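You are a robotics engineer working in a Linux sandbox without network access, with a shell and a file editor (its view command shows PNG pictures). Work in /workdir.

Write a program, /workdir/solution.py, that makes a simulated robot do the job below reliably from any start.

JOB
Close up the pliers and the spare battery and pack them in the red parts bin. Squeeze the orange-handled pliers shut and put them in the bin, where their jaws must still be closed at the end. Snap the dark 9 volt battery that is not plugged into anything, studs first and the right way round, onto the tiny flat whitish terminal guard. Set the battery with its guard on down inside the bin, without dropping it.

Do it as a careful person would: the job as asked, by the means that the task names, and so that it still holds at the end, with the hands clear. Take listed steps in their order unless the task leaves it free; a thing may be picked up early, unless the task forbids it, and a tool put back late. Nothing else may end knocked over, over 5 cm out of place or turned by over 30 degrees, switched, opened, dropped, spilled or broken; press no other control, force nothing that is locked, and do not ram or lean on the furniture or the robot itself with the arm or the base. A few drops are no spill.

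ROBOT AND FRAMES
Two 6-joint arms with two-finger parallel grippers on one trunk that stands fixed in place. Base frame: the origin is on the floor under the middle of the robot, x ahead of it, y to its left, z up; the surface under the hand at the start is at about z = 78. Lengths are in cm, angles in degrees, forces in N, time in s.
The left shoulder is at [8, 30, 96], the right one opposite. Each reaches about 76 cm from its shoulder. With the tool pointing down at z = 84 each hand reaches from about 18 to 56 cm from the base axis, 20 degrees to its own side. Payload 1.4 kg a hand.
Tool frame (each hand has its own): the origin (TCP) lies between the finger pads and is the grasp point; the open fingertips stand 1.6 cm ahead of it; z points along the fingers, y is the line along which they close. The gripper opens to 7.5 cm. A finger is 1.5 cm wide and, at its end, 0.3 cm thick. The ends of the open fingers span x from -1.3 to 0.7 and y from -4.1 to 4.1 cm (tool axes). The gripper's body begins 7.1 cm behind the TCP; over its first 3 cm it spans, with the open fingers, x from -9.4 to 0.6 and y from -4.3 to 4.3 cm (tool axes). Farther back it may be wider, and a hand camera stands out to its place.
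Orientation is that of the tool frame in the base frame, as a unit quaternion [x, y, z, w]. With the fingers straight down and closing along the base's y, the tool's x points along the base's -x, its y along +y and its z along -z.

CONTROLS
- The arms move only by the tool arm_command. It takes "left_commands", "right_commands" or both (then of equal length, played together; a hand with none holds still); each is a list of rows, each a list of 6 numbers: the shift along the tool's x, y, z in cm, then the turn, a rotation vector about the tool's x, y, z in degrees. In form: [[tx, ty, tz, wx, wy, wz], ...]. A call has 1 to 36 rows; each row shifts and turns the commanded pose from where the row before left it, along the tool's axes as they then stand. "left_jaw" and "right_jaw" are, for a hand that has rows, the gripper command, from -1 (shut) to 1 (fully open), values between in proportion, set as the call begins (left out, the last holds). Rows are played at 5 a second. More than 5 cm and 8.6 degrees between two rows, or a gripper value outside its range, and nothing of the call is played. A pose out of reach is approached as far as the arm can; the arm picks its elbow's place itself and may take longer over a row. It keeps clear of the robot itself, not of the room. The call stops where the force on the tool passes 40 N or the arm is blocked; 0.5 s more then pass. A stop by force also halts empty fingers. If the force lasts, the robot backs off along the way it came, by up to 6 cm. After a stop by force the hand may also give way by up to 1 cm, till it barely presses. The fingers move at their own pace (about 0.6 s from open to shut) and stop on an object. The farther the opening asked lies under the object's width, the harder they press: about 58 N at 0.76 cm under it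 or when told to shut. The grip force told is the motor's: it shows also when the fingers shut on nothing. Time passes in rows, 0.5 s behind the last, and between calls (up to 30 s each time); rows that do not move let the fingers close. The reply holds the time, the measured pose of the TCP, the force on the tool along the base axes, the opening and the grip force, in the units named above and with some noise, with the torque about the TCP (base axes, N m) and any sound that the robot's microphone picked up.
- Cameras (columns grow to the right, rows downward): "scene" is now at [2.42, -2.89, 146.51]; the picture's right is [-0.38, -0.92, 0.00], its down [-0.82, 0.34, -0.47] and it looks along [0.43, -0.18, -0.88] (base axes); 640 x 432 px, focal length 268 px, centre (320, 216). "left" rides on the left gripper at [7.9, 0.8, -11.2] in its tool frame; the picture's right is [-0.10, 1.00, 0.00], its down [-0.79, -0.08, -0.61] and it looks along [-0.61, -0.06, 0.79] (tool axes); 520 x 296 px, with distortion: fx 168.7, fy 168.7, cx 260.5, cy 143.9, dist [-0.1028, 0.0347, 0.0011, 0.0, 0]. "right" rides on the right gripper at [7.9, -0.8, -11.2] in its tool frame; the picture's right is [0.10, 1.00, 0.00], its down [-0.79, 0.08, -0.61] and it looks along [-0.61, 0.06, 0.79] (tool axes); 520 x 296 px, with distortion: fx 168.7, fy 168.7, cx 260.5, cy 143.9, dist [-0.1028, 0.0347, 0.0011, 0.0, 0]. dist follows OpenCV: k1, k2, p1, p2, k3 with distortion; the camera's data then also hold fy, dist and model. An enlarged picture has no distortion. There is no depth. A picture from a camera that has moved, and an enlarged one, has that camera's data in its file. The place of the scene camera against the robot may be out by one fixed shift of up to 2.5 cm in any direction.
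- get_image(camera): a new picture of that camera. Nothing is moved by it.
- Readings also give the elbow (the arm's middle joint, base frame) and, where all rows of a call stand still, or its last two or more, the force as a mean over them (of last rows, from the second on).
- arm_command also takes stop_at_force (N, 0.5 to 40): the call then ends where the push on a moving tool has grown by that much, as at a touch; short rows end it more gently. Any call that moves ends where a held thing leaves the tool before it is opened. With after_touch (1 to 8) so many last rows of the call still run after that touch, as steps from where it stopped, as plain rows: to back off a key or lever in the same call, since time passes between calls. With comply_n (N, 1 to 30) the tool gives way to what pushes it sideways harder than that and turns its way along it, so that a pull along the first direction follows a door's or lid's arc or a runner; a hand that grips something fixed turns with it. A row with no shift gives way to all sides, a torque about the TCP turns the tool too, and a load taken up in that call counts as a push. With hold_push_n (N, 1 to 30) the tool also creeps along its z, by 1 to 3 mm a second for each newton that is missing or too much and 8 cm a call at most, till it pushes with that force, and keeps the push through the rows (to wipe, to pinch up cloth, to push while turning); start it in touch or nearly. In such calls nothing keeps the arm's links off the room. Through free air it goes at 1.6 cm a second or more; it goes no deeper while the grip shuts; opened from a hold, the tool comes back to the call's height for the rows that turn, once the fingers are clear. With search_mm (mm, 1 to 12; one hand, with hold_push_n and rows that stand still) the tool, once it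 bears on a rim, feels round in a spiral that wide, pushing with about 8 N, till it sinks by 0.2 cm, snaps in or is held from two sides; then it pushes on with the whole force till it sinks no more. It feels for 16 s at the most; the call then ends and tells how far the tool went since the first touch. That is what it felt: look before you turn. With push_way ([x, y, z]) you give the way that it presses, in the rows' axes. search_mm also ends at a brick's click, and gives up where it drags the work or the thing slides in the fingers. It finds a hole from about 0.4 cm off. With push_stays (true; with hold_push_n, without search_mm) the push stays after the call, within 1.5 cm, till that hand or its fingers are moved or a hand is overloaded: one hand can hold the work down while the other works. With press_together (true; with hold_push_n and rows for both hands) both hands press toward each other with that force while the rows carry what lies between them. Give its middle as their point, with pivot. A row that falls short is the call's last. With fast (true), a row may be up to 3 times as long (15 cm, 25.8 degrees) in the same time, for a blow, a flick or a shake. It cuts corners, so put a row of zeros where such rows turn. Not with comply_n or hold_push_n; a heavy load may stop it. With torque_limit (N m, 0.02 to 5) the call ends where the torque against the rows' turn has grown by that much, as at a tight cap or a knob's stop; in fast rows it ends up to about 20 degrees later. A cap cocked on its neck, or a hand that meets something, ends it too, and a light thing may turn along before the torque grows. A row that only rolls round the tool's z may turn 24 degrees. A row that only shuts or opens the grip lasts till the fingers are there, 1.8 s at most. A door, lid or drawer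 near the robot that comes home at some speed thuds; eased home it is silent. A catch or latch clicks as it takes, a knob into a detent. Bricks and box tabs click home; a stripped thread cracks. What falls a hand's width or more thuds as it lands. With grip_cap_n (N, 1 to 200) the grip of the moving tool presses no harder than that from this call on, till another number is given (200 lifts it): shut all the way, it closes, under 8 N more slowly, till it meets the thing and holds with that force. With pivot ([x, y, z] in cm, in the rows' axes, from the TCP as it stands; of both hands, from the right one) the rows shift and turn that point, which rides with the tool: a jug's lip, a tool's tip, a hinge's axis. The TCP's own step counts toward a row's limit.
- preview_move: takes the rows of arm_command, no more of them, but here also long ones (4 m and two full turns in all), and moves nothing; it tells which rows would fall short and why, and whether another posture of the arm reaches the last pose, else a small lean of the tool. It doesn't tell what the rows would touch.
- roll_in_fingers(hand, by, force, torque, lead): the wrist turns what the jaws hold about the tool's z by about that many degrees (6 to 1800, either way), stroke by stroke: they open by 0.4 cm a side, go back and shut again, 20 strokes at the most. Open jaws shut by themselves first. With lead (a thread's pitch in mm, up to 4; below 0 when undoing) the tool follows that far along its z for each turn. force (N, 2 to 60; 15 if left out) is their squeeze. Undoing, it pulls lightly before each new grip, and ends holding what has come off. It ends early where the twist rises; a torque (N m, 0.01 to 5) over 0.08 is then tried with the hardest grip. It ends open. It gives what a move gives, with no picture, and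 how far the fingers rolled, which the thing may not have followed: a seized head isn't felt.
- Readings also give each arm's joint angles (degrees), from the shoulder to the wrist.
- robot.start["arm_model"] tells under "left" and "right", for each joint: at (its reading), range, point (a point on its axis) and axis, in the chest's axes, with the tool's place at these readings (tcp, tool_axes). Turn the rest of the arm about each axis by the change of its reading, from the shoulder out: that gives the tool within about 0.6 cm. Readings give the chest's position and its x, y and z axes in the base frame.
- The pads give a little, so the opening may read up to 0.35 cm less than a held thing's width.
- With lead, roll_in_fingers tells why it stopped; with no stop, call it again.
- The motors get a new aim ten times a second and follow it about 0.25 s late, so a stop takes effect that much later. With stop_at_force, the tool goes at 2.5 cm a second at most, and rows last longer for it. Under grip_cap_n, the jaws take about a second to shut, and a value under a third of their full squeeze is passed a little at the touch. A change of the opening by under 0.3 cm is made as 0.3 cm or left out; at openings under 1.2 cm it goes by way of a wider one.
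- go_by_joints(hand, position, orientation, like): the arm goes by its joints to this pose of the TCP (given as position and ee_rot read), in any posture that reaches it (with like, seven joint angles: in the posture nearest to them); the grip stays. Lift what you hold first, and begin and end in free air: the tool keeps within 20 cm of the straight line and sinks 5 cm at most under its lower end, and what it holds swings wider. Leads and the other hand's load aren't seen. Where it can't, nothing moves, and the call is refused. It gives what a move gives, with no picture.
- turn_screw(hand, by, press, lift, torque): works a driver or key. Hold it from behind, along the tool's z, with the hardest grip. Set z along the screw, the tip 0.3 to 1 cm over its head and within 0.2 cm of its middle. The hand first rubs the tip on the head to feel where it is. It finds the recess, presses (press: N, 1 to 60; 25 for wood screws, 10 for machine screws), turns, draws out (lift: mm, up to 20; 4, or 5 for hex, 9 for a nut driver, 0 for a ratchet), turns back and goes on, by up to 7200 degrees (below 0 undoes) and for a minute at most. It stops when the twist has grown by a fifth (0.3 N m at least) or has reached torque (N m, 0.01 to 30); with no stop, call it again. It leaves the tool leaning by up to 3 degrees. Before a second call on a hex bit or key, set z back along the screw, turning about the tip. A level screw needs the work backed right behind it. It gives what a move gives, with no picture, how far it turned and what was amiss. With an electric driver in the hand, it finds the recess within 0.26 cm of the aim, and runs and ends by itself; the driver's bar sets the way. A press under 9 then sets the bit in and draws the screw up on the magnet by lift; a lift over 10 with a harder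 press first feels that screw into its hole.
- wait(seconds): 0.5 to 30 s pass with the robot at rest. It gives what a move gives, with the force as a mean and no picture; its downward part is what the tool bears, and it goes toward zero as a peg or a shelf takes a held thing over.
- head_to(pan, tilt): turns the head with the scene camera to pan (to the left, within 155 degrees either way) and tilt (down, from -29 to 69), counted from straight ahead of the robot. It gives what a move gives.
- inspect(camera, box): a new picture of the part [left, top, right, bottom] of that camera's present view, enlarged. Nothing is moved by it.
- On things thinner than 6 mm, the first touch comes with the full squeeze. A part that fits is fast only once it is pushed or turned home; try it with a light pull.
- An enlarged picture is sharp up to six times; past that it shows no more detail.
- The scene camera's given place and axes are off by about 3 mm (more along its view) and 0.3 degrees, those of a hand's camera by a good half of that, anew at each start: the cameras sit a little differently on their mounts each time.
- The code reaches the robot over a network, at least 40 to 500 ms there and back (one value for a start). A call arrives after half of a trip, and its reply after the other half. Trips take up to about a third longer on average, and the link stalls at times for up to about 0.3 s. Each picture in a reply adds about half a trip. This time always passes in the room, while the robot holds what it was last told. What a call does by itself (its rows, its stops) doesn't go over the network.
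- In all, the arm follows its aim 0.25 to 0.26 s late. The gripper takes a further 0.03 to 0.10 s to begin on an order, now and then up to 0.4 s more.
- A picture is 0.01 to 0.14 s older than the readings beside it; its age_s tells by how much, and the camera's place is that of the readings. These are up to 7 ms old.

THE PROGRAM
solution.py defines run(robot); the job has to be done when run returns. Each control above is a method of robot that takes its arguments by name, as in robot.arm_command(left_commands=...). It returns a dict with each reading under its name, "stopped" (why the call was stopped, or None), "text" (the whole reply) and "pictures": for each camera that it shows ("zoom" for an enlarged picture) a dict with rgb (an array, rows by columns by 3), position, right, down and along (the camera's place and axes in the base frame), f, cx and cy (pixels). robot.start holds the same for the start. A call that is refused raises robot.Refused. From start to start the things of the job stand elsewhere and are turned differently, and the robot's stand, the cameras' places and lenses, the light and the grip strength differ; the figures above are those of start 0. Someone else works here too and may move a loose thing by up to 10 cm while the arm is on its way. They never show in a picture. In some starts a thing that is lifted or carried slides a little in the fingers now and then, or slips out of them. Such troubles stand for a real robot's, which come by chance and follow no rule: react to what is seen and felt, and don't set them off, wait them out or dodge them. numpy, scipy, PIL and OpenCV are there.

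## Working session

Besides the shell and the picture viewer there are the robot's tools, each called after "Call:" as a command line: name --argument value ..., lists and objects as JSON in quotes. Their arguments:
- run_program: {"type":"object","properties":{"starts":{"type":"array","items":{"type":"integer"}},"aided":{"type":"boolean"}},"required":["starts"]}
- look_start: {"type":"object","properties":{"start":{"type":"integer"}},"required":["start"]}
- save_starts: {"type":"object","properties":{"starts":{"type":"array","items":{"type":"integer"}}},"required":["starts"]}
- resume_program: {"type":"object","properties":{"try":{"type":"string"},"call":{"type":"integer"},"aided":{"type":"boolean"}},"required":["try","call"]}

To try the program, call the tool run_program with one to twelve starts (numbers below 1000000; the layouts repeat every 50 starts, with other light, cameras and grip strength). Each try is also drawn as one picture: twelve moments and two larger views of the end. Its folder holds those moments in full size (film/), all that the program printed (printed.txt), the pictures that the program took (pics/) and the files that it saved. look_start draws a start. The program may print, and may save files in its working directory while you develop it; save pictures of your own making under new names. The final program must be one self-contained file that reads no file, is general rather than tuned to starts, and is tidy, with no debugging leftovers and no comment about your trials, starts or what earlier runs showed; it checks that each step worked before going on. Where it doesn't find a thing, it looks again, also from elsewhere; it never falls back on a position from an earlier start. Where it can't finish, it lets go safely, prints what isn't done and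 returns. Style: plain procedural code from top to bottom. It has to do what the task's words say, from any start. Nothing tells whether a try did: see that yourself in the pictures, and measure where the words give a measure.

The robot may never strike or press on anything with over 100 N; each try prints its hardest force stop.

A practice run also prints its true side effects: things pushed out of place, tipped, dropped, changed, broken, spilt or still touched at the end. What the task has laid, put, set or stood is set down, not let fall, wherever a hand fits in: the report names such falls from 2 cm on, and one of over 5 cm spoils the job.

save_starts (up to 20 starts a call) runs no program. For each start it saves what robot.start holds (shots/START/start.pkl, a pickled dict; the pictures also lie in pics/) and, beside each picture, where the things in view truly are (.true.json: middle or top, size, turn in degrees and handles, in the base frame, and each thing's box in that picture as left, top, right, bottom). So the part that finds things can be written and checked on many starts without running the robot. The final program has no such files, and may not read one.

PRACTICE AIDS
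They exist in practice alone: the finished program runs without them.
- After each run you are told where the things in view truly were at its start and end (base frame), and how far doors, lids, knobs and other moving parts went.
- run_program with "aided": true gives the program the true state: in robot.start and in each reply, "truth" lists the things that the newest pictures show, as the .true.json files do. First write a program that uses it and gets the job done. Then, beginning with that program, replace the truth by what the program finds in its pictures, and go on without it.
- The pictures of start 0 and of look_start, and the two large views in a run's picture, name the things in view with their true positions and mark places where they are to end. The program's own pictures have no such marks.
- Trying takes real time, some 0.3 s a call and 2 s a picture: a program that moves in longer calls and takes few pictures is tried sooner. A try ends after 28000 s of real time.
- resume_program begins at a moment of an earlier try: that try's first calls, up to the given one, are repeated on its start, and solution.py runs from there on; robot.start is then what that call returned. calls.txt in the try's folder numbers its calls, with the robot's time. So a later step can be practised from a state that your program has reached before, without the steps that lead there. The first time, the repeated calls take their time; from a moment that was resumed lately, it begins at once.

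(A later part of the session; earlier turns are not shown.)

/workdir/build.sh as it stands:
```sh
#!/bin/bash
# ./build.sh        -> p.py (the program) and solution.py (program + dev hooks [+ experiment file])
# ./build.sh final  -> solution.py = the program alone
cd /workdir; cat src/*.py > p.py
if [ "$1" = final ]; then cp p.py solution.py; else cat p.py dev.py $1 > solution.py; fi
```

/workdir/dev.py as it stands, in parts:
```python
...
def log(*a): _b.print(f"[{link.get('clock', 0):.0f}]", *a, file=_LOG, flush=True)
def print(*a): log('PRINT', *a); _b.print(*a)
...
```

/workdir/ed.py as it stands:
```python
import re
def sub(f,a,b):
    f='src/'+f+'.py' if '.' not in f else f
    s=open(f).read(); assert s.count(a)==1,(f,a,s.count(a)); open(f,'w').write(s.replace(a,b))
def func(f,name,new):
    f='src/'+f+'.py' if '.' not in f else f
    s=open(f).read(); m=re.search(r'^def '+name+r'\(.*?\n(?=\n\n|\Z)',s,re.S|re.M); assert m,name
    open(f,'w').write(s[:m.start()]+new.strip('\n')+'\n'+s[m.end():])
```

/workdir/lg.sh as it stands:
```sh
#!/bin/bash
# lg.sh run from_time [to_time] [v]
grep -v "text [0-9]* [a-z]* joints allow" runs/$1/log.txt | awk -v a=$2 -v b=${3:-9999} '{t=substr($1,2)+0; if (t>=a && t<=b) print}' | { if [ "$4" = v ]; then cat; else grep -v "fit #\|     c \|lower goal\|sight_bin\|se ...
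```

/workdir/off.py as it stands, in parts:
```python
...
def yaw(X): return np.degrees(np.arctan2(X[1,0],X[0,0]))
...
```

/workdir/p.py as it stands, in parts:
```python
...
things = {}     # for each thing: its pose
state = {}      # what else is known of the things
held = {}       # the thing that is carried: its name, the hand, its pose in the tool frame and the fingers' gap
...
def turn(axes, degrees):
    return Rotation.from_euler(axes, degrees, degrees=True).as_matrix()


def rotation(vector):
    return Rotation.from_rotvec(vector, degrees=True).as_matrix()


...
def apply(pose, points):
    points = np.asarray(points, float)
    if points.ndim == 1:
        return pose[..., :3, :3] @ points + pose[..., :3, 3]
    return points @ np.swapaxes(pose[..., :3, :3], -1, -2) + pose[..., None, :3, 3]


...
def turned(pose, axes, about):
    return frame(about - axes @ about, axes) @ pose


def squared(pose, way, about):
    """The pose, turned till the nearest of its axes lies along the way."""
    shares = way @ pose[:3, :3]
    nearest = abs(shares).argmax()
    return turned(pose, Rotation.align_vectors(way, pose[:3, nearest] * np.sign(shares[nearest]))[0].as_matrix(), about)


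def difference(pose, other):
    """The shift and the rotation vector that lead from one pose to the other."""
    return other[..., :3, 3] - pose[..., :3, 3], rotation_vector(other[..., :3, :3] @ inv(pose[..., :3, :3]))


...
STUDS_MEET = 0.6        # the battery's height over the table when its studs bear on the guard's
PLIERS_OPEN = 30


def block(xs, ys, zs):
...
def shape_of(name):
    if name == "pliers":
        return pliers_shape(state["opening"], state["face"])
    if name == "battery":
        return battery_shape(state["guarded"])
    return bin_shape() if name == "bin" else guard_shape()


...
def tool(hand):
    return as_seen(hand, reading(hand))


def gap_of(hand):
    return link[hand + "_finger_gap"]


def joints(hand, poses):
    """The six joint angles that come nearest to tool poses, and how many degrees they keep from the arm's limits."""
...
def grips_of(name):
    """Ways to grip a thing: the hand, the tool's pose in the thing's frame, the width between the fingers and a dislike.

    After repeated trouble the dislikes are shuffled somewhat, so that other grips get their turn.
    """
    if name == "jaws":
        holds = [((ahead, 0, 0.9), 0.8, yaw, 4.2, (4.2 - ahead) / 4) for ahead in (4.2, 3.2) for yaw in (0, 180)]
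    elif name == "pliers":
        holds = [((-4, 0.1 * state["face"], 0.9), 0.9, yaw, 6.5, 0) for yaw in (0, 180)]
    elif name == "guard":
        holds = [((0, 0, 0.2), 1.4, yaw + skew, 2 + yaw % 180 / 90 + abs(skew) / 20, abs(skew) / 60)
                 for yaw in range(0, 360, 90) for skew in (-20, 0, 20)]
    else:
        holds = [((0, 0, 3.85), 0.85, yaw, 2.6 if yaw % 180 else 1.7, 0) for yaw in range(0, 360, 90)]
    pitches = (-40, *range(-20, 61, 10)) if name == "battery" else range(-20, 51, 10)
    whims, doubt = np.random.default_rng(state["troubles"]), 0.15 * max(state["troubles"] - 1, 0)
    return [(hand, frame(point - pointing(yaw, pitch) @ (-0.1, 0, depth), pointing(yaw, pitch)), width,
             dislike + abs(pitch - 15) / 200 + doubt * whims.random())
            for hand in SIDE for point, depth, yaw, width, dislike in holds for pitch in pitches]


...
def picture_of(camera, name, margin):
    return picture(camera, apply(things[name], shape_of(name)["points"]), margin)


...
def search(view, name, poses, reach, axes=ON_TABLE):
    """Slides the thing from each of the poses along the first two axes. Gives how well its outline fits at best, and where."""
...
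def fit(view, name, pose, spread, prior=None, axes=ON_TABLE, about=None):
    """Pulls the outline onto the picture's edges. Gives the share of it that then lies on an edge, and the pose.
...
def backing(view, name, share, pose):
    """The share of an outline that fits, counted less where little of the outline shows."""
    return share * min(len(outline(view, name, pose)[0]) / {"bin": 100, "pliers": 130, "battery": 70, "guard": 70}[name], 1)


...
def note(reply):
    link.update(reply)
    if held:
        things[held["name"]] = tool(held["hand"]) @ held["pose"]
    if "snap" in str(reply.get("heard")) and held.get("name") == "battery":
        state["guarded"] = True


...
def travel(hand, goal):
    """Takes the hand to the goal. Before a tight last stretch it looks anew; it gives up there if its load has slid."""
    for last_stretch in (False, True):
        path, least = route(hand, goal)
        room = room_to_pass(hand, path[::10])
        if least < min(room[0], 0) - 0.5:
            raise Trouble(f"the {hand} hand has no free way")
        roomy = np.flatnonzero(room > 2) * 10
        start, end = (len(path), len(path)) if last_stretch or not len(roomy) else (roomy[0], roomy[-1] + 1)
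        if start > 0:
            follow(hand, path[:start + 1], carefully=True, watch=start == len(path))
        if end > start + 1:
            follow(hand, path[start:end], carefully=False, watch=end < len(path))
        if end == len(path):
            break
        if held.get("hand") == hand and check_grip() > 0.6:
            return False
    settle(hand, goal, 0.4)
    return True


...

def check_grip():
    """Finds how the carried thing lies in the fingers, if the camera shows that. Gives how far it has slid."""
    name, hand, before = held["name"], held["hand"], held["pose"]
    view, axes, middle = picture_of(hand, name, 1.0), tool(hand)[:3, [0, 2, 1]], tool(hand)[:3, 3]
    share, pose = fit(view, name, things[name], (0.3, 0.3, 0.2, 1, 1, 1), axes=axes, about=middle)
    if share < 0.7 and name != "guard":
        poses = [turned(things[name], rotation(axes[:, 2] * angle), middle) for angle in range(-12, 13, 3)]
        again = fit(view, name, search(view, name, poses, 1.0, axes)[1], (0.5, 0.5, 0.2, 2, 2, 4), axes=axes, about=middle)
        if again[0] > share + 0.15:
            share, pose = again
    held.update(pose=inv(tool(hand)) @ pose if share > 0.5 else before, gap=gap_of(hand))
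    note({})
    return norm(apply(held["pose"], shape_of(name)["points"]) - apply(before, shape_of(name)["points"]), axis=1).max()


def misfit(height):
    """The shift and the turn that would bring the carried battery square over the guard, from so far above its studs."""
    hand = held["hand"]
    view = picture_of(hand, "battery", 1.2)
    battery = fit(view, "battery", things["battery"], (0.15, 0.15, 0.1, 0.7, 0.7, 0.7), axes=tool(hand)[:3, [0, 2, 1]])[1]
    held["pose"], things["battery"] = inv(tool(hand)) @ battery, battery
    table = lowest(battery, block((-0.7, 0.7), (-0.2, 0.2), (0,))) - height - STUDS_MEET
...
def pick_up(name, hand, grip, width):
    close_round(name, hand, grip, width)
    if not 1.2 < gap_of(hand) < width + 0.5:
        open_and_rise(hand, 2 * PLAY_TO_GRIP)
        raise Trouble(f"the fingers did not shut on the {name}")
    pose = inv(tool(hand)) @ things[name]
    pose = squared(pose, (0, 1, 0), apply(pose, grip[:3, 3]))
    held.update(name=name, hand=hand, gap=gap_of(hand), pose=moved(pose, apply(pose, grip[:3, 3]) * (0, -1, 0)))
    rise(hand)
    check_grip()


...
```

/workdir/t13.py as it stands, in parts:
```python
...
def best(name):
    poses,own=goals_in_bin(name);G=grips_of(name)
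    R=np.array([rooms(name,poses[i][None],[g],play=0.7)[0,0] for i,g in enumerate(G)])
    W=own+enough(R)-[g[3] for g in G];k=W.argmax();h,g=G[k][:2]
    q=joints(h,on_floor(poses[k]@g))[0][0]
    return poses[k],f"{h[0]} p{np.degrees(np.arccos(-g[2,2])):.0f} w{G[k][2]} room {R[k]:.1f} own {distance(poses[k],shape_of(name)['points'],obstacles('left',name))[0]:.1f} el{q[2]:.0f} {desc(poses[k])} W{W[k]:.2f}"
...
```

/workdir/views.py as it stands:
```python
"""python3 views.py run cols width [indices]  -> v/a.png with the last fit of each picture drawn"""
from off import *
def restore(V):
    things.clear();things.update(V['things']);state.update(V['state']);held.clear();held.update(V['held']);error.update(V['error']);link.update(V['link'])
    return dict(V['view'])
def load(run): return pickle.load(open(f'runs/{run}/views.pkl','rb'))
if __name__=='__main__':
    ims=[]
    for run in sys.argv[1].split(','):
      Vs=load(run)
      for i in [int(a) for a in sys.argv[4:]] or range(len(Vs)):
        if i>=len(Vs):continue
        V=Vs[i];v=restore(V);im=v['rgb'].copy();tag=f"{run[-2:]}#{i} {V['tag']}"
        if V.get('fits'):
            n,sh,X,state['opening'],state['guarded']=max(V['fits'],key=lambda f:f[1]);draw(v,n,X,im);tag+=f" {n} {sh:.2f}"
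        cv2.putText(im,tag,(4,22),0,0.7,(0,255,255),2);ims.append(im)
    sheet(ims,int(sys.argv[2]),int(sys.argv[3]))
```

View /workdir/v/a.png

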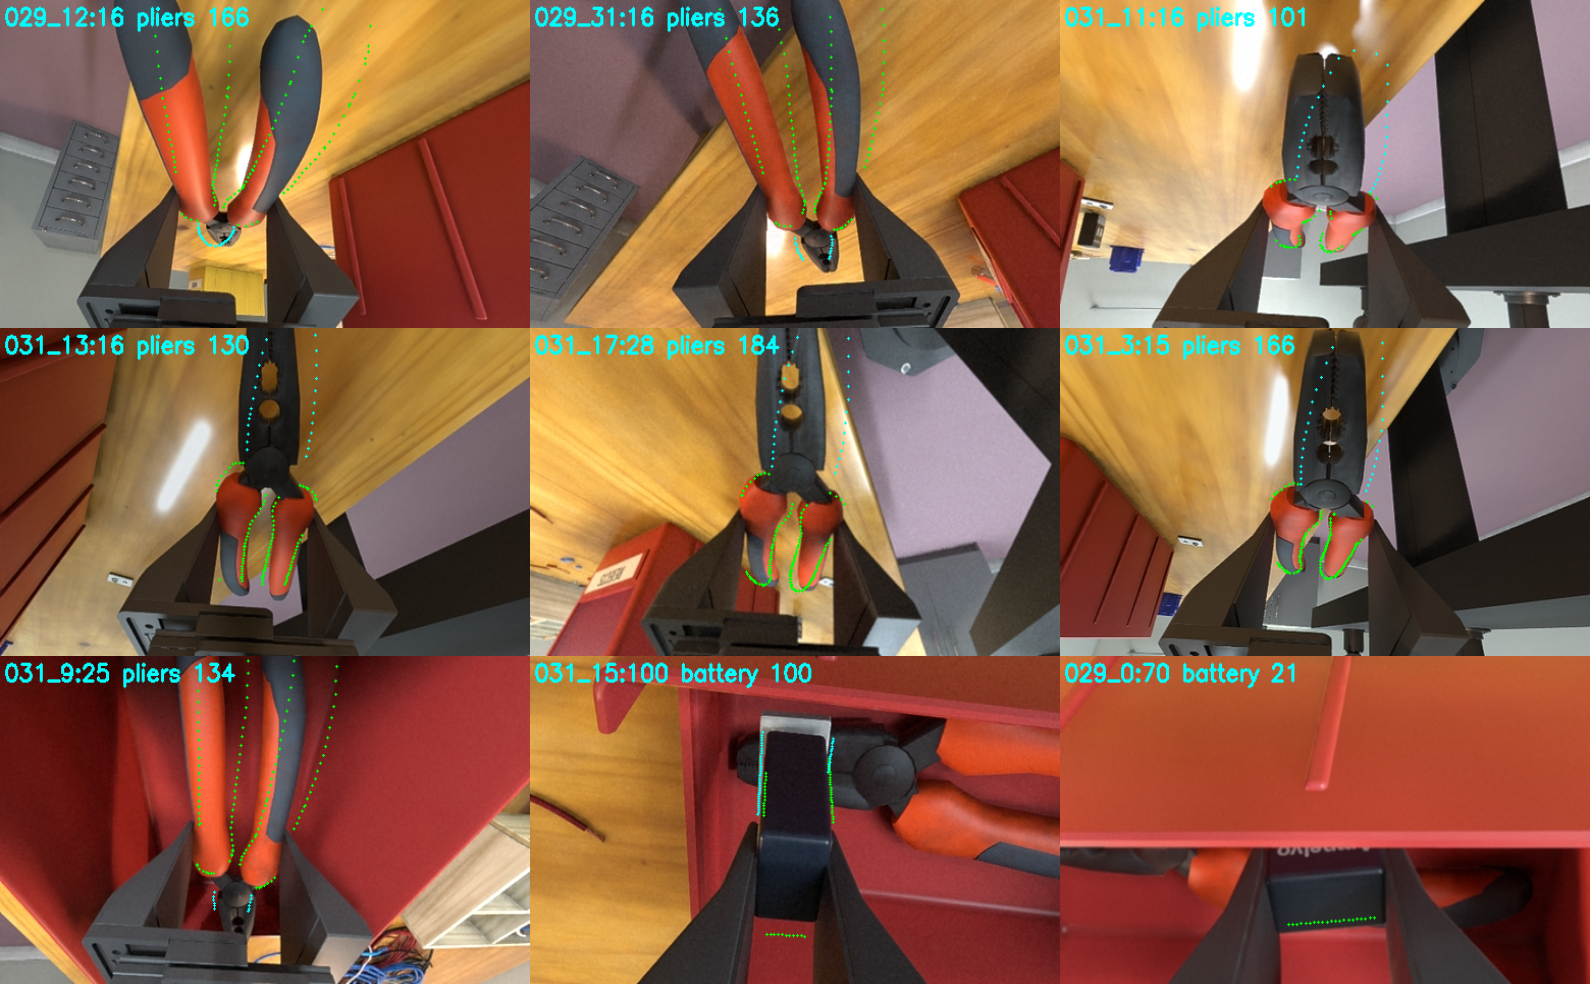

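```bash
cd /workdir && cat > t49.py <<'E'
from views import *
import glob
np.set_printoptions(precision=2)
for d in sorted(glob.glob('runs/029_start*')+glob.glob('runs/031_start*')):
    Vs=load(d[5:])
    for i,V in enumerate(Vs):
        H=V['held']
        if H.get('name')=='pliers':
            P=Vs[i-1];restore(P);before=yaw(things['pliers']);tb=P['T']['orange combination pliers']['yaw']
            v=restore(V);T=V['T']['orange combination pliers']
            axes,middle=tool(H['hand'])[:3,[0,2,1]],tool(H['hand'])[:3,3]
            X0=things['pliers'];best=max((fit(v,'pliers',turned(X0,rotation(X0[:3,2]*a),middle),(0.3,0.3,0.2,2,2,2),axes=axes,about=middle) for a in (0,3,6,9,-3,-6,-9)),key=lambda t:t[0])
            print(f"{d[5:]}:{i} face {state['face']} in tool x {H['pose'][0,3]:.1f} before {before:.1f} true {tb} | held {yaw(things['pliers']):.1f} true {T['yaw']} diff {T['yaw']-yaw(things['pliers']):.1f} fit {best[0]:.2f} turn {difference(X0,best[1])[1]@X0[:3,:3]} slide {(apply(best[1]@inv(X0),middle)-middle)@X0[:3,:3]}");break
E
python3 t49.py
```

```text
029_start0:16 face 1 in tool x 4.0 before -54.1 true -54.0 | held -54.2 true -53.0 diff 1.2 fit 0.88 turn [ 0.73 -0.31  1.15] slide [ 0.08 -0.04  0.01]
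029_start1:15 face 1 in tool x -3.1 before -89.5 true -89.0 | held -89.8 true -85.0 diff 4.8 fit 0.97 turn [-1.05  0.    4.29] slide [-0.17 -0.09 -0.15]
029_start12:16 face 1 in tool x -3.0 before -65.4 true -65.0 | held -65.0 true -57.0 diff 8.0 fit 0.81 turn [-0.6   0.54  7.4 ] slide [0.17 0.01 0.  ]
029_start14:16 face 1 in tool x 3.6 before -84.3 true -84.0 | held -84.7 true -82.0 diff 2.7 fit 0.81 turn [-0.01 -0.23  1.97] slide [-0.05  0.05 -0.06]
029_start22:15 face 1 in tool x 3.8 before -84.3 true -84.0 | held -84.4 true -81.0 diff 3.4 fit 0.95 turn [ 0.47 -0.45  3.54] slide [-0.14  0.09  0.02]
029_start31:16 face 1 in tool x -4.0 before -35.1 true -35.0 | held -34.7 true -27.0 diff 7.7 fit 0.81 turn [-0.28 -0.67  7.9 ] slide [ 0.36 -0.2  -0.12]
029_start5:15 face 1 in tool x 3.8 before -135.6 true -134.0 | held -136.0 true -130.0 diff 6.0 fit 0.86 turn [ 0.51 -0.07  3.54] slide [-0.04  0.29 -0.09]
029_start8:26 face 1 in tool x 3.9 before -71.7 true -71.0 | held -71.7 true -68.0 diff 3.7 fit 0.78 turn [ 0.29 -0.08  3.09] slide [-0.16  0.01 -0.04]
031_start10:15 face 1 in tool x 3.7 before -109.9 true -110.0 | held -110.3 true -106.0 diff 4.3 fit 0.95 turn [-0.23 -0.18  3.44] slide [-0.07  0.04  0.02]
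031_start11:16 face 1 in tool x 3.6 before -70.3 true -70.0 | held -70.8 true -66.0 diff 4.8 fit 0.43 turn [ 0.03 -0.44  4.79] slide [ 0.07  0.12 -0.03]
031_start13:16 face 1 in tool x 4.0 before -56.9 true -56.0 | held -57.0 true -51.0 diff 6.0 fit 0.82 turn [-0.14 -0.43  4.51] slide [-0.21  0.1  -0.04]
031_start15:16 face 1 in tool x 3.8 before -121.6 true -121.0 | held -121.8 true -118.0 diff 3.8 fit 0.99 turn [0.59 0.14 3.33] slide [-0.04  0.09  0.06]
031_start16:39 face 1 in tool x -3.8 before -9.8 true -9.0 | held -9.9 true -6.0 diff 3.9 fit 0.97 turn [-1.02  0.34  3.47] slide [-0.22 -0.17 -0.1 ]
031_start17:28 face 1 in tool x 3.9 before -124.9 true -125.0 | held -124.8 true -118.0 diff 6.8 fit 0.96 turn [0.12 0.19 6.  ] slide [ 0.08  0.18 -0.04]
031_start18:15 face 1 in tool x 3.8 before -80.0 true -79.0 | held -80.3 true -77.0 diff 3.3 fit 0.90 turn [ 0.7  -0.5   1.55] slide [-0.08  0.13 -0.  ]
031_start2:16 face 1 in tool x -4.0 before -18.4 true -18.0 | held -18.2 true -14.0 diff 4.2 fit 0.95 turn [-0.59  0.07  3.41] slide [-0.11  0.11 -0.17]
031_start3:15 face 1 in tool x 3.8 before -75.1 true -74.0 | held -75.6 true -72.0 diff 3.6 fit 0.47 turn [ 0.32 -0.33  2.92] slide [-0.05  0.12  0.01]
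031_start4:15 face 1 in tool x -3.9 before -95.5 true -95.0 | held -95.5 true -91.0 diff 4.5 fit 0.99 turn [0.01 0.88 4.84] slide [-0.1  -0.05 -0.23]
031_start7:15 face 1 in tool x 3.9 before -94.9 true -94.0 | held -95.2 true -91.0 diff 4.2 fit 0.96 turn [ 0.52 -0.15  3.93] slide [-0.07  0.14  0.04]
031_start9:16 face 1 in tool x -4.1 before -14.6 true -14.0 | held -14.5 true -8.0 diff 6.5 fit 0.94 turn [-1.45 -0.49  6.23] slide [ 0.13 -0.25 -0.1 ]
```

```bash
cd /workdir && cat > e9.py <<'E'
import sys; sys.path.insert(0,'/workdir')
from ed import *
func('e_look','check_grip','''
def check_grip():
    """Finds how the carried thing lies in the fingers, if the camera shows that. Gives how far it has slid.

    Where it does not lie as believed, it is tried swung and slid between the pads; a large change has to fit much better.
    """
    name, hand, before = held["name"], held["hand"], held["pose"]
    view, axes, middle = picture_of(hand, name, 1.0), tool(hand)[:3, [0, 2, 1]], tool(hand)[:3, 3]
    share, pose = fit(view, name, things[name], (0.3, 0.3, 0.2, 1, 1, 1), axes=axes, about=middle)
    trials = [(0.5, things[name]), (share, pose)]
    if share < 0.78 and name != "guard":
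        angles = np.vstack([np.outer(np.arange(-36, 37, 6), axes[:, 2]), np.outer((-3, 3), things[name][:3, 2])])
        for swung in (turned(things[name], rotation(angle), middle) for angle in angles):
            for start in (swung, search(view, name, [swung], 1.2, axes)[1]):
                share, pose = fit(view, name, start, (0.5, 0.5, 0.2, 2, 2, 4), axes=axes, about=middle)
                shift, angle = apply(pose @ inv(things[name]), middle) - middle, difference(things[name], pose)[1]
                trials.append((backing(view, name, share, pose) - 0.05 - norm(shift) / 15 - norm(angle) / 200, pose))
    held.update(pose=inv(tool(hand)) @ max(trials, key=lambda trial: trial[0])[1], gap=gap_of(hand))
    note({})
    return norm(apply(held["pose"], shape_of(name)["points"]) - apply(before, shape_of(name)["points"]), axis=1).max()
''')
sub('f_job','''    pose = inv(tool(hand)) @ things[name]
    pose = squared(pose, (0, 1, 0), apply(pose, grip[:3, 3]))
''','''    pose = inv(tool(hand)) @ things[name]
    pose = squared(pose, (0, 1, 0), apply(pose, grip[:3, 3]))
    if name == "pliers":
        pose = pose @ turned(np.eye(4), turn("z", FLANKS * state["face"]), grip[:3, 3])
''')
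sub('a_shapes','''PLIERS_OPEN = 30
''','''PLIERS_OPEN = 30
FLANKS = 4              # degrees by which the outer flanks of the shut handles run askew to the jaws
''')
sub('b_plan','''holds = [((-4, 0.1 * state["face"], 0.9), 0.9, yaw, 6.5, 0) for yaw in (0, 180)]''','''holds = [((-4, 0.1 * state["face"], 0.9), 0.9, yaw - FLANKS * state["face"], 6.5, 0) for yaw in (0, 180)]''')
E
python3 e9.py && ./build.sh && cat > t50.py <<'E'
from views import *
import glob
np.set_printoptions(precision=1)
NM={'pliers':'orange combination pliers','battery':'spare 9 volt battery'}
for d in sorted(glob.glob('runs/029_start*')+glob.glob('runs/031_start*'))[int(sys.argv[1])::2]:
    Vs=load(d[5:]);mine=None;line=d[5:]
    for i,V in enumerate(Vs):
        F=V.get('fits',[]);H=V['held']
        if not H: mine=None;continue
        if not(F and V['tag']==H['hand'] and all(f[0]==H['name'] for f in F) and H['name']!='guard'):continue
        v=restore(V);n=H['name']
        if n=='pliers':
            if mine is None: mine=H['pose']@turned(np.eye(4),turn('z',4),np.array([-4,0.1,0.9]))
            held['pose']=mine
        note({});p.picture_of=lambda *a:v;t=time.time()
        s=p.check_grip();mine=held['pose'];X=things[n];T=V['T'][NM[n]]
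        dy=(yaw(X)-T['yaw']+90)%180-90;dt=np.degrees(np.arccos(X[2,2]))-T['tilt']
        if n=='pliers' or s>0.4 or abs(dt)>4: line+=f"\n   #{i} {n[0]} slid {s:.1f} dyaw {dy:.0f} dtilt {dt:.0f} (true {T['tilt']}) {time.time()-t:.1f}s" if s>0.5 or abs(dt)>3 or abs(dy)>3 else ' .'
    print(line,flush=True)
E
(python3 t50.py 0 > o1.txt & python3 t50.py 1 > o2.txt; wait); cat o1.txt o2.txt
```

```text
029_start0
   #16 p slid 0.5 dyaw 0 dtilt 0 (true 0) 0.1s . .
029_start12
   #16 p slid 0.6 dyaw -1 dtilt 1 (true 0) 1.3s .
   #25 p slid 0.5 dyaw -1 dtilt 0 (true 15) 1.3s
029_start22 . . .
   #72 b slid 0.1 dyaw 0 dtilt -5 (true 5) 0.0s
029_start5 . . .
031_start10 . . .
031_start13 . . .
   #96 b slid 0.0 dyaw -1 dtilt -4 (true 8) 0.2s
031_start16 . .
   #51 p slid 4.1 dyaw -1 dtilt 0 (true 17) 1.2s .
   #60 p slid 0.1 dyaw -1 dtilt -3 (true 11) 0.0s
   #121 b slid 0.6 dyaw 2 dtilt 2 (true 5) 1.0s
031_start18
   #15 p slid 0.6 dyaw -2 dtilt -0 (true 1) 0.0s . .
031_start3 . . .
031_start7 . . .
029_start1 . . .
029_start14 . . .
029_start31
   #16 p slid 0.8 dyaw -1 dtilt 1 (true 0) 1.3s . .
   #72 b slid 0.4 dyaw 1 dtilt -4 (true 98) 0.0s
   #74 b slid 0.1 dyaw -2 dtilt -5 (true 5) 0.0s
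029_start8 . . .
031_start11 . . . . .
031_start15 . . .
   #104 b slid 0.8 dyaw 1 dtilt -2 (true 19) 1.0s
   #107 b slid 0.6 dyaw 2 dtilt -6 (true 21) 1.0s
031_start17 . . . .
   #83 b slid 0.0 dyaw 0 dtilt -5 (true 5) 0.0s
031_start2 . . .
031_start4 . .
   #31 p slid 6.5 dyaw -1 dtilt -1 (true 25) 1.3s
   #32 p slid 2.6 dyaw 1 dtilt -3 (true 41) 1.3s
   #33 p slid 0.5 dyaw 1 dtilt -5 (true 24) 0.0s
   #39 p slid 1.0 dyaw -1 dtilt -3 (true 23) 1.4s
031_start9
   #16 p slid 0.8 dyaw -0 dtilt 1 (true 0) 0.0s .
   #25 p slid 0.5 dyaw -0 dtilt -5 (true 12) 0.0s
```

```bash
cd /workdir && grep "MISS\|press ->\|check_guard\|choose\|PRINT\|lower ->\|look ->" runs/031_start2/log.txt | sed 's/  */ /g' | cut -c1-190 | sed -n 8,70p
```

```text
[68] lower -> right height 0.05 off [0.05 0.04 0.05] [ 0.02 -0.18 0.17] F [-0.7, -0.9, 1.4]
[75] choose -> pliers right width 6.47 grip z [-0. 0. -1.] goal [58.93 -6.99 79.13] y-87.3 t15.9 final True
[124] lower -> right height 0.07 off [0.02 0. 0.1 ] [ 0.03 0.17 -0.06] F [-3.0, -1.7, -1.7]
[160] choose -> battery left width 2.6 grip z [ 0. 0.17 -0.98] goal [50.5 21.59 78.6 ] y-33.3 t0.0 final True
[170] look -> left battery [54.85 24.73 78. ] y-90.6 t0.0 err [ 1.35 -0.05 0.26] [-1.85 -0.1 3.07] TRUE [53.0, 25.0, 80.3] y-90.0 t0
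[173] look -> left battery [54.9 24.9 78. ] y-90.3 t0.0 err [ 1.41 -0.06 0.17] [-1.75 0.54 3.08] TRUE [53.0, 25.0, 80.3] y-90.0 t0
[182] lower -> left height 0.05 off [-0.04 0.05 0.05] [0.02 0.2 0.12] F [1.3, -0.1, 2.2]
[189] choose -> battery left width 2.52 grip z [ 0. 0.17 -0.99] goal [50.5 21.59 78.6 ] y-33.3 t0.0 final True
[209] choose -> battery left width 2.52 grip z [ 0. 0.17 -0.99] goal [50.5 21.59 78.6 ] y-33.3 t0.0 final True
[217] choose -> battery left width 2.52 grip z [ 0. 0.17 -0.99] goal [50.5 21.59 78.6 ] y-33.3 t0.0 final True
[226] choose -> battery left width 2.52 grip z [ 0. 0.17 -0.99] goal [50.5 21.59 78.6 ] y-33.3 t0.0 final True
[234] choose -> battery left width 2.52 grip z [ 0. 0.17 -0.99] goal [50.5 21.59 78.6 ] y-33.3 t0.0 final True
[243] choose -> battery left width 2.52 grip z [ 0. 0.17 -0.99] goal [50.5 21.59 78.6 ] y-33.3 t0.0 final True
[251] choose -> battery left width 2.52 grip z [ 0. 0.18 -0.98] goal [50.5 21.59 78.6 ] y-33.3 t0.0 final True
[262] choose -> battery left width 2.52 grip z [-0. 0.18 -0.98] goal [50.5 21.59 78.6 ] y-33.3 t0.0 final True
[273] look -> left guard [50.29 21.43 78. ] y-33.2 t0.0 err [ 1.55 -0.38 0.18] [-2.55 0.45 3.55] TRUE [48.8, 21.9, 78.3] y-33.0 t0
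[276] look -> left guard [50.32 21.52 78. ] y-33.1 t0.0 err [ 1.55 -0.38 0.21] [-2.55 0.46 3.55] TRUE [48.8, 21.9, 78.3] y-33.0 t0
[285] lower -> left height -0.16 off [ 0.06 -0.05 -0.1 ] [ 0.04 -0.37 -0.12] F [7.3, -1.5, 2.6]
[318] MISS [0.13 0.19] offset [0 0] drift [0. 0.]
[333] MISS [-0.25 -0.04] offset [0 0] drift [0.07 0.09]
[343] MISS [0.14 0.19] offset [0 0] drift [-0.06 0.07]
[360] MISS [-0.22 -0.28] offset [0 0] drift [0.01 0.17]
[377] press -> False
[383] check_guard -> False [('guard', np.float64(0.89)), ('guard', np.float64(0.04))]
[383] look -> left guard [49.28 21.79 78. ] y-34.2 t0.0 err [ 1.55 -0.38 0.09] [-2.52 0.43 3.55] TRUE [47.8, 22.2, 78.3] y-34.0 t0
[387] look -> left guard [49.31 21.81 78. ] y-33.9 t0.0 err [ 1.55 -0.38 0.17] [-2.51 0.43 3.55] TRUE [47.8, 22.2, 78.3] y-34.0 t0
[398] lower -> left height -0.17 off [-0.06 -0.03 -0.14] [ 0.07 -0.11 -0.11] F [2.0, -0.5, 4.1]
[431] MISS [ 0.3 -0.01] offset [0 0] drift [-0.1 0.03]
[453] MISS [0.11 0.2 ] offset [0 0] drift [0.05 0.02]
[465] MISS [-0.09 0.04] offset [0 0] drift [0.1 0.12]
[482] press -> False
[487] check_guard -> False [('guard', np.float64(0.9)), ('guard', np.float64(0.03))]
[487] look -> left guard [49.09 21.94 78. ] y-34.3 t0.0 err [ 1.54 -0.39 0.11] [-2.48 0.4 3.55] TRUE [47.6, 22.2, 78.3] y-34.0 t0
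[490] look -> left guard [49.12 21.87 78. ] y-34.1 t0.0 err [ 1.54 -0.39 0.2 ] [-2.48 0.4 3.55] TRUE [47.6, 22.2, 78.3] y-34.0 t0
[501] lower -> left height -0.22 off [ 0.06 -0.01 -0.19] [ 0.06 0.07 -0.01] F [-2.2, 0.1, 2.8]
[511] MISS [-0.19 -0.11] offset [0.1 0. ] drift [0.06 0.14]
[534] MISS [-0.05 -0.2 ] offset [0.1 0. ] drift [-0.04 0.09]
[554] MISS [0.25 0.19] offset [0.1 0. ] drift [-0.06 -0.01]
[566] MISS [-0.18 -0.14] offset [0.1 0. ] drift [0.06 0.08]
[581] press -> False
[587] check_guard -> False [('guard', np.float64(0.92)), ('guard', np.float64(0.04))]
[587] look -> left guard [48.42 21.51 78. ] y-40.4 t0.0 err [ 1.54 -0.39 0.11] [-2.45 0.37 3.55] TRUE [46.9, 22.0, 78.3] y-40.0 t0
[590] look -> left guard [48.45 21.48 78. ] y-40.3 t0.0 err [ 1.54 -0.39 0.18] [-2.45 0.37 3.55] TRUE [46.9, 22.0, 78.3] y-40.0 t0
[601] lower -> left height -0.16 off [ 0.15 0.05 -0.1 ] [ 0.02 -0.53 0.16] F [2.8, -1.2, 2.0]
[634] MISS [-0.27 -0.12] offset [-0.05 0.09] drift [-0.03 0.01]
[643] MISS [0.1 0.26] offset [-0.05 0.09] drift [-0.17 -0.05]
[666] MISS [0.11 0.26] offset [-0.05 0.09] drift [-0.12 0.08]
[679] MISS [-0.06 -0.28] offset [-0.05 0.09] drift [-0.06 0.21]
[694] press -> False
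[700] check_guard -> False [('guard', np.float64(0.95)), ('guard', np.float64(0.16))]
[700] look -> left guard [47.11 21.62 78. ] y-43.9 t0.0 err [ 1.54 -0.4 0.11] [-2.42 0.34 3.55] TRUE [45.6, 21.9, 78.3] y-44.0 t0
[704] look -> left guard [47.2 21.62 78. ] y-43.6 t0.0 err [ 1.54 -0.4 0.19] [-2.42 0.34 3.55] TRUE [45.6, 21.9, 78.3] y-44.0 t0
[714] lower -> left height -0.18 off [ 0.1 0. -0.15] [0.01 0. 0.1 ] F [-5.1, 1.6, 2.6]
[746] MISS [0.09 0.05] offset [-0.05 -0.09] drift [-0.09 0.07]
[758] MISS [-0.04 -0.09] offset [-0.05 -0.09] drift [-0.04 0.1 ]
[766] press -> True
[771] check_guard -> True [('guard', np.float64(0.09)), ('guard', np.float64(0.86))]
[778] choose -> battery left width 2.52 grip z [ 0. 0.17 -0.98] goal [33. 9. 78.4] y-120.0 t0.0 final False
[807] lower -> left height 0.49 off [ 0.08 -0.09 0.54] [-0.24 -0.07 -0. ] F [2.0, -2.3, 4.3]
[813] look -> left battery [33.15 8.77 78.4 ] y-120.5 t0.0 err [0.96 0.25 0.12] [-1.26 0.92 2.89] TRUE [31.6, 8.9, 80.7] y-120.0 t0
[813] choose -> battery right width 1.7 grip z [-0.17 0. -0.98] goal [53.49 -9.7 78.92] y173.8 t6.7 final True
[838] PRINT Trouble: the bin has been moved.
[864] choose -> battery right width 1.7 grip z [-0.34 0. -0.94] goal [ 53.89 -10.08 78.9 ] y-179.9 t3.3 final True
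```

```bash
cd /workdir && W=200 ./lg.sh 031_start2 284 362 | sed 's/TRUE//' ; python3 - <<'E'
from views import *
Vs=load('031_start2')
for i,V in enumerate(Vs):
    if 185<V['link']['clock']<365: print(i,V['link']['clock'],V['tag'],end=' | ')
E
```

```text
[285] lower -> left height -0.16 off [ 0.06 -0.05 -0.1 ] [ 0.04 -0.37 -0.12] F [7.3, -1.5, 2.6]
[288] misfit -> h 1.11 off [0.55 0.5 ] yaw -3.4 F [2.4, -1.7, 0.3]  [48.2, 21.5, 82.0] y-33.0 t1 [48.7, 22.0, 78.3] y-33.0 t0
[290] misfit -> h 0.56 off [-0.31 -0.06] yaw 3.6 F [-3.3, -0.5, 2.0]  [49.0, 22.0, 81.4] y-37.0 t1 [48.7, 22.0, 78.3] y-33.0 t0
[293] misfit -> h 0.34 off [-0.27 -0.07] yaw 0.4 F [0.2, -0.3, 1.2]  [48.9, 22.0, 81.3] y-33.0 t1 [48.7, 22.0, 78.3] y-33.0 t0
[296] misfit -> h 0.38 off [-0.02 0.21] yaw 0.1 F [1.8, -0.4, 0.6]  [48.8, 22.0, 81.3] y-33.0 t1 [48.7, 22.0, 78.3] y-33.0 t0
[298] misfit -> h 0.25 off [0.1 0.16] yaw 0.1 F [2.5, -0.7, -0.6]  [48.7, 22.0, 81.1] y-33.0 t1 [48.7, 22.0, 78.3] y-33.0 t0
[301] misfit -> h 0.62 off [-0.52 -0.18] yaw -0.4 F [-4.9, 1.2, 0.9]  [49.2, 22.1, 81.5] y-33.0 t1 [48.7, 22.0, 78.3] y-33.0 t0
[304] misfit -> h 0.60 off [-0.41 0.01] yaw 0.2 F [-0.8, -0.5, 0.9]  [49.1, 21.9, 81.5] y-33.0 t1 [48.7, 22.0, 78.3] y-33.0 t0
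[306] misfit -> h 0.21 off [0.08 0.19] yaw -0.1 F [-3.1, 0.5, 1.0]  [48.7, 22.0, 81.1] y-33.0 t1 [48.7, 22.0, 78.3] y-33.0 t0
[309] misfit -> h 0.66 off [-0.56 -0.16] yaw -0.1 F [0.3, -0.4, 0.8]  [49.2, 22.1, 81.6] y-33.0 t1 [48.7, 22.0, 78.3] y-33.0 t0
[312] misfit -> h 0.36 off [0.05 0.19] yaw -0.2 F [4.9, -2.0, -0.2]  [48.8, 22.0, 81.3] y-33.0 t1 [48.7, 22.0, 78.3] y-33.0 t0
[314] misfit -> h 0.74 off [-0.41 -0.02] yaw 0.4 F [1.9, -0.6, 1.3]  [49.1, 22.0, 81.6] y-33.0 t1 [48.7, 22.0, 78.3] y-33.0 t0
[317] misfit -> h 0.44 off [-0.35 -0.15] yaw -0.1 F [2.0, -0.2, 1.1]  [49.0, 22.1, 81.4] y-33.0 t1 [48.7, 22.0, 78.3] y-33.0 t0
[318] misfit -> h 0.00 off [0.13 0.19] yaw -0.5 F [-9.1, 0.9, 1.0]  [48.7, 22.1, 80.9] y-33.0 t2 [48.7, 22.1, 78.3] y-34.0 t0
[318] MISS [0.13 0.19] offset [0 0] drift [0. 0.]
[321] misfit -> h 1.49 off [-0.51 0.25] yaw -0.8 F [-0.1, -1.4, 2.2]  [48.9, 22.1, 82.5] y-33.0 t2 [48.3, 22.3, 78.3] y-34.0 t0
[324] misfit -> h 0.34 off [-0.19 -0.2 ] yaw 0.2 F [2.0, -0.6, 1.3]  [48.5, 22.4, 81.3] y-34.0 t2 [48.3, 22.3, 78.3] y-34.0 t0
[326] misfit -> h 0.82 off [-0.41 -0.1 ] yaw -0.1 F [0.6, 0.0, 1.7]  [48.7, 22.3, 81.7] y-33.0 t2 [48.3, 22.3, 78.3] y-34.0 t0
[329] misfit -> h 0.39 off [-0.14 -0.13] yaw 0.1 F [-2.2, -0.1, 0.9]  [48.5, 22.3, 81.3] y-33.0 t2 [48.3, 22.3, 78.3] y-34.0 t0
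[332] misfit -> h 0.43 off [-0.3 -0.07] yaw -0.3 F [-3.2, 0.4, 0.9]  [48.6, 22.3, 81.4] y-33.0 t2 [48.3, 22.3, 78.3] y-34.0 t0
[333] misfit -> h 0.00 off [-0.25 -0.04] yaw -0.2 F [-0.6, -1.1, 2.3]  [48.5, 22.2, 81.0] y-33.0 t2 [48.2, 22.3, 78.3] y-33.0 t0
[333] MISS [-0.25 -0.04] offset [0 0] drift [0.07 0.09]
[336] misfit -> h 0.97 off [-0.25 0.02] yaw -0.7 F [-1.8, 0.0, 0.0]  [48.3, 22.1, 81.9] y-33.0 t3 [48.0, 22.2, 78.3] y-34.0 t0
[339] misfit -> h 0.92 off [-0.13 -0.07] yaw 0.2 F [-2.0, 0.2, 0.8]  [48.2, 22.2, 81.9] y-34.0 t3 [48.0, 22.2, 78.3] y-34.0 t0
[341] misfit -> h 0.53 off [-0.18 -0.05] yaw -0.1 F [3.0, 0.1, 1.2]  [48.3, 22.2, 81.4] y-34.0 t2 [48.0, 22.2, 78.3] y-34.0 t0
[343] misfit -> h 0.00 off [0.14 0.19] yaw -0.1 F [-3.0, 0.4, 2.4]  [48.1, 22.2, 80.9] y-34.0 t3 [48.0, 22.3, 78.3] y-34.0 t0
[343] MISS [0.14 0.19] offset [0 0] drift [-0.06 0.07]
[346] misfit -> h 1.27 off [-0.38 0.07] yaw 0.2 F [1.7, -0.1, 1.8]  [48.2, 22.2, 82.2] y-34.0 t3 [47.7, 22.3, 78.3] y-34.0 t0
[348] misfit -> h 0.46 off [-0.02 -0.01] yaw 0.5 F [-1.6, 0.3, 0.7]  [47.9, 22.4, 81.4] y-34.0 t3 [47.7, 22.3, 78.3] y-34.0 t0
[351] misfit -> h 0.51 off [-0.29 -0.36] yaw -0.2 F [0.7, -1.0, 0.9]  [48.1, 22.6, 81.4] y-34.0 t3 [47.7, 22.3, 78.3] y-34.0 t0
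[354] misfit -> h 0.63 off [-0.31 -0.23] yaw -0.4 F [0.2, -1.1, 0.9]  [48.1, 22.5, 81.5] y-33.0 t3 [47.7, 22.3, 78.3] y-34.0 t0
[356] misfit -> h 0.51 off [-0.26 -0.2 ] yaw 0.1 F [-6.8, 2.0, 0.3]  [48.1, 22.4, 81.4] y-34.0 t3 [47.7, 22.3, 78.3] y-34.0 t0
[359] misfit -> h 0.28 off [-0.12 -0.12] yaw -0.2 F [-1.7, 0.2, 0.4]  [47.9, 22.4, 81.2] y-34.0 t3 [47.7, 22.3, 78.3] y-34.0 t0
[360] misfit -> h 0.00 off [-0.22 -0.28] yaw 0.4 F [-4.6, 0.6, 1.1]  [47.9, 22.4, 81.1] y-34.0 t3 [47.6, 22.2, 78.3] y-33.0 t0
[360] MISS [-0.22 -0.28] offset [0 0] drift [0.01 0.17]
[360] press goal [49.44 21.98 83.31]
43 189.4 left | 44 205.5 left | 45 205.5 right | 46 213.7 left | 47 213.7 right | 48 222.4 left | 49 222.4 right | 50 230.6 left | 51 230.6 right | 52 239.9 left | 53 239.9 right | 54 248.2 left | 55 248.2 right | 56 258.6 left | 57 258.6 right | 58 273.3 left | 59 273.3 left | 60 273.3 left | 61 276.1 left | 62 287.7 left | 63 290.4 left | 64 293.0 left | 65 295.6 left | 66 298.3 left | 67 300.9 left | 68 303.6 left | 69 306.2 left | 70 308.9 left | 71 311.5 left | 72 314.1 left | 73 316.7 left | 74 318.4 left | 75 321.1 left | 76 323.8 left | 77 326.4 left | 78 329.0 left | 79 331.6 left | 80 333.2 left | 81 336.0 left | 82 338.6 left | 83 341.3 left | 84 342.9 left | 85 345.8 left | 86 348.4 left | 87 350.9 left | 88 353.6 left | 89 356.2 left | 90 358.8 left | 91 360.4 left | 
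```

```bash
cd /workdir; python3 - <<'E'
from views import *
np.set_printoptions(precision=2)
Vs=load('031_start2')
for i in range(61,92):
    V=Vs[i];restore(V);q=joints('left',tool('left'))[0][0]
    print(i,V['link']['clock'],np.array(V['link']['left_joint angles']),q,tool('left')[:3,3])
E
```

```text
61 276.1 [ 10.6  40.3   0.   78.6  56.8 101.8  63.8] [-10.64  40.31  78.53  56.84  11.79 -63.78] [50.07 21.16 85.19]
62 287.7 [ 10.7  40.9   0.   79.7  55.9 101.6  63.5] [-10.68  40.97  79.63  55.98  11.66 -63.61] [49.68 21.17 84.28]
63 290.4 [  9.9  42.7   0.   78.   55.1 101.3  59.5] [ -9.9   42.65  78.05  55.09  11.29 -59.47] [50.41 21.67 83.73]
64 293.0 [  9.9  42.9   0.   78.2  55.4 101.7  62.8] [ -9.93  42.86  78.18  55.44  11.71 -62.75] [50.36 21.66 83.51]
65 295.6 [ 10.   42.8   0.   78.1  55.8 101.7  63.4] [-10.02  42.76  78.27  55.62  11.66 -63.38] [50.28 21.57 83.55]
66 298.3 [  9.9  42.8   0.   78.5  55.6 101.5  63.4] [ -9.9   42.74  78.61  55.47  11.52 -63.38] [50.17 21.64 83.42]
67 300.9 [  9.7  43.2   0.   76.8  56.5 101.7  63.4] [ -9.69  43.29  76.76  56.56  11.65 -63.4 ] [50.64 21.76 83.79]
68 303.6 [ 10.   43.3   0.   76.9  56.6 101.6  63. ] [ -9.99  43.28  76.84  56.57  11.57 -62.94] [50.52 21.54 83.77]
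69 306.2 [ 10.1  43.2   0.   78.   56.  101.6  63.3] [-10.11  43.23  77.86  56.14  11.66 -63.37] [50.17 21.52 83.38]
70 308.9 [  9.8  43.2   0.   76.8  56.5 101.8  63.1] [ -9.79  43.12  76.97  56.32  11.78 -63.12] [50.64 21.73 83.83]
71 311.5 [ 10.   43.    0.   78.   56.1 101.6  63.5] [ -9.96  42.96  77.97  56.06  11.54 -63.46] [50.22 21.59 83.53]
72 314.1 [ 10.   43.1   0.   76.9  56.5 101.7  62.7] [ -9.99  43.09  76.84  56.55  11.7  -62.66] [50.56 21.58 83.91]
73 316.7 [  9.8  43.    0.   77.6  55.9 101.6  63.1] [ -9.77  43.02  77.67  55.9   11.65 -63.12] [50.45 21.74 83.61]
74 318.4 [  9.8  43.6   0.   77.9  56.1 101.6  63.3] [ -9.8   43.55  77.88  56.18  11.63 -63.36] [50.11 21.76 83.14]
75 321.1 [  9.8  42.8   0.   75.5  59.  101.6  63.3] [ -9.76  42.78  75.63  58.87  11.58 -63.28] [50.36 21.74 84.66]
76 323.8 [  9.5  42.7   0.   78.5  56.  101.6  62.2] [ -9.51  42.66  78.57  55.99  11.64 -62.25] [49.98 22.05 83.51]
77 326.4 [  9.6  42.7   0.   77.3  57.1 101.5  62.6] [ -9.64  42.72  77.32  57.08  11.63 -62.64] [50.2  21.89 83.99]
78 329.0 [  9.8  42.6   0.   78.6  56.1 101.8  62.4] [ -9.72  42.59  78.56  56.16  11.75 -62.36] [49.91 21.93 83.56]
79 331.6 [  9.8  43.    0.   77.7  56.7 101.8  62.7] [ -9.74  43.    77.75  56.6   11.75 -62.65] [50.1  21.87 83.6 ]
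80 333.2 [  9.7  43.3   0.   78.2  56.1 101.6  62.7] [ -9.74  43.15  78.48  55.92  11.62 -62.78] [49.95 21.85 83.19]
81 336.0 [  9.9  43.2   0.   76.1  59.2 101.7  62.9] [ -9.88  43.15  76.26  59.06  11.67 -62.85] [49.83 21.78 84.14]
82 338.6 [  9.9  42.8   0.   76.9  58.6 101.6  61.8] [ -9.85  42.9   76.82  58.58  11.57 -61.94] [49.72 21.82 84.09]
83 341.3 [  9.8  42.8   0.   77.9  57.3 101.7  62.3] [ -9.83  42.71  78.05  57.07  11.66 -62.27] [49.76 21.85 83.7 ]
84 342.9 [  9.8  43.5   0.   78.   57.1 101.5  62.4] [ -9.81  43.39  78.18  56.96  11.43 -62.38] [49.58 21.82 83.16]
85 345.8 [  9.8  43.3   0.   75.5  60.2 101.5  62. ] [ -9.81  43.31  75.32  60.28  11.42 -62.06] [49.73 21.8  84.44]
86 348.4 [  9.7  43.2   0.   77.3  58.4 101.8  62. ] [ -9.67  43.22  77.39  58.39  11.76 -61.93] [49.46 22.06 83.63]
87 350.9 [  9.4  43.2   0.   77.2  58.3 101.6  62. ] [ -9.37  43.25  77.21  58.38  11.58 -62.02] [49.59 22.21 83.68]
88 353.6 [  9.7  43.4   0.   76.7  58.8 101.9  62.5] [ -9.66  43.4   76.67  58.89  11.84 -62.48] [49.64 22.04 83.8 ]
89 356.2 [  9.8  43.5   0.   76.9  58.7 101.6  62. ] [ -9.75  43.52  76.75  58.77  11.6  -62.01] [49.57 21.93 83.68]
90 358.8 [  9.7  43.4   0.   77.6  58.  101.5  62.2] [ -9.62  43.38  77.54  58.14  11.44 -62.14] [49.45 22.   83.45]
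91 360.4 [  9.7  43.6   0.   77.6  58.  101.6  62.3] [ -9.67  43.53  77.62  58.01  11.54 -62.36] [49.44 21.98 83.31]
```

```bash
cd /workdir && cat x8.py | head -50; python3 - <<'E'
from views import *
for r,ts in (('031_start2',(276,288)),('031_start11',(400,500)),('031_start13',(230,300))):
  Vs=load(r)
  print(r,[(i,V['link']['clock'],V['call']) for i,V in enumerate(Vs) if ts[0]<V['link']['clock']<ts[1]][:6])
E
cat > t51.py <<'E'
import re,glob
for f in sorted(glob.glob('runs/029_start*/log.txt')+glob.glob('runs/031_start*/log.txt')):
    n=0;out=[]
    for l in open(f):
        if 'misfit ->' in l and 'h 0.00' not in l:n+=1
        if 'MISS' in l: out.append(f"{n}:"+re.search(r'MISS \[(.*?)\]',l).group(1).replace('  ',' ').strip());n=0
        if 'press ->' in l: out.append('P'+l.split()[-1][0])
    print(f[5:-8],' | '.join(out))
E
python3 t51.py
```

```text
def experiment(robot):
    begin(robot)
    survey(["pliers", "battery", "guard"])
    known = dict(things)
    view = picture("scene", GRID.reshape(-1, 3))
    for name in ("battery", "guard", "pliers"):
        # the true one stays known under another name, so that only false places are offered
        real = globals()['likely_places']
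        def others(v, n):
            things[n] = known[n]
            places = real(v, n)
            del things[n]
            return places
        globals()['likely_places'] = others
        things.pop(name)
        form = state["opening"], state["face"]
        for close, pose in guesses(view, name, None):
            share, pose = refind(close, name, pose, 1.5)
            _views[-1]['false'] = name, pose
            log('FALSE', name, close['n'], round(share, 2), round(backing(close, name, share, pose), 2), _d(pose))
        state["opening"], state["face"] = form
        globals()['likely_places'] = real
        things[name] = known[name]
031_start2 [(61, 276.1, 255), (62, 287.7, 267)]
031_start11 [(76, 417.5, 339), (77, 431.8, 347), (78, 431.8, 348), (79, 443.6, 355), (80, 443.6, 356), (81, 462.3, 365)]
031_start13 [(48, 231.7, 239), (49, 246.3, 256), (50, 255.8, 263), (51, 255.8, 264), (52, 266.9, 272), (53, 266.9, 273)]
029_start0 6:0.04 -0.09 | PT
029_start1 2:0.04 -0.09 | PT
029_start12 3:-0.17 0.15 | 5:0.08 -0.08 | PT
029_start14 3:-0.18 0.25 | 3:0.04 -0.07 | PT
029_start22 12:0.08 -0.05 | PT
029_start31 5:0.04 -0. | PT
029_start5 3:0.05 -0.01 | PT
029_start8 4:-0. 0. | PT
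031_start10 4:-0.19 0.07 | 7:-0.16 0.18 | 2:0.07 -0.01 | PT
031_start11 3:-0.04 0.03 | PT
031_start13 4:-0.27 0.21 | 3:-0.2 0.2 | 5:0.08 -0.03 | PT
031_start15 10:0.11 -0.03 | 7:-0.24 0.17 | 2:0.1 -0.05 | PT
031_start16 12:0.03 -0.1 | PT
031_start17 PT
031_start18 6:-0.15 0.24 | 9:0.08 -0.08 | PT
031_start2 12:0.13 0.19 | 5:-0.25 -0.04 | 3:0.14 0.19 | 6:-0.22 -0.28 | PF | 12:0.3 -0.01 | 8:0.11 0.2 | 4:-0.09 0.04 | PF | 3:-0.19 -0.11 | 8:-0.05 -0.2 | 7:0.25 0.19 | 4:-0.18 -0.14 | PF | 12:-0.27 -0.12 | 3:0.1 0.26 | 8:0.11 0.26 | 4:-0.06 -0.28 | PF | 12:0.09 0.05 | 4:-0.04 -0.09 | PT
031_start3 6:-0.1  0.27 | 8:0.03 -0. | PT
031_start4 
031_start7 4:0.03 0.01 | PT
031_start9 2:-0.01 -0.03 | PT
```

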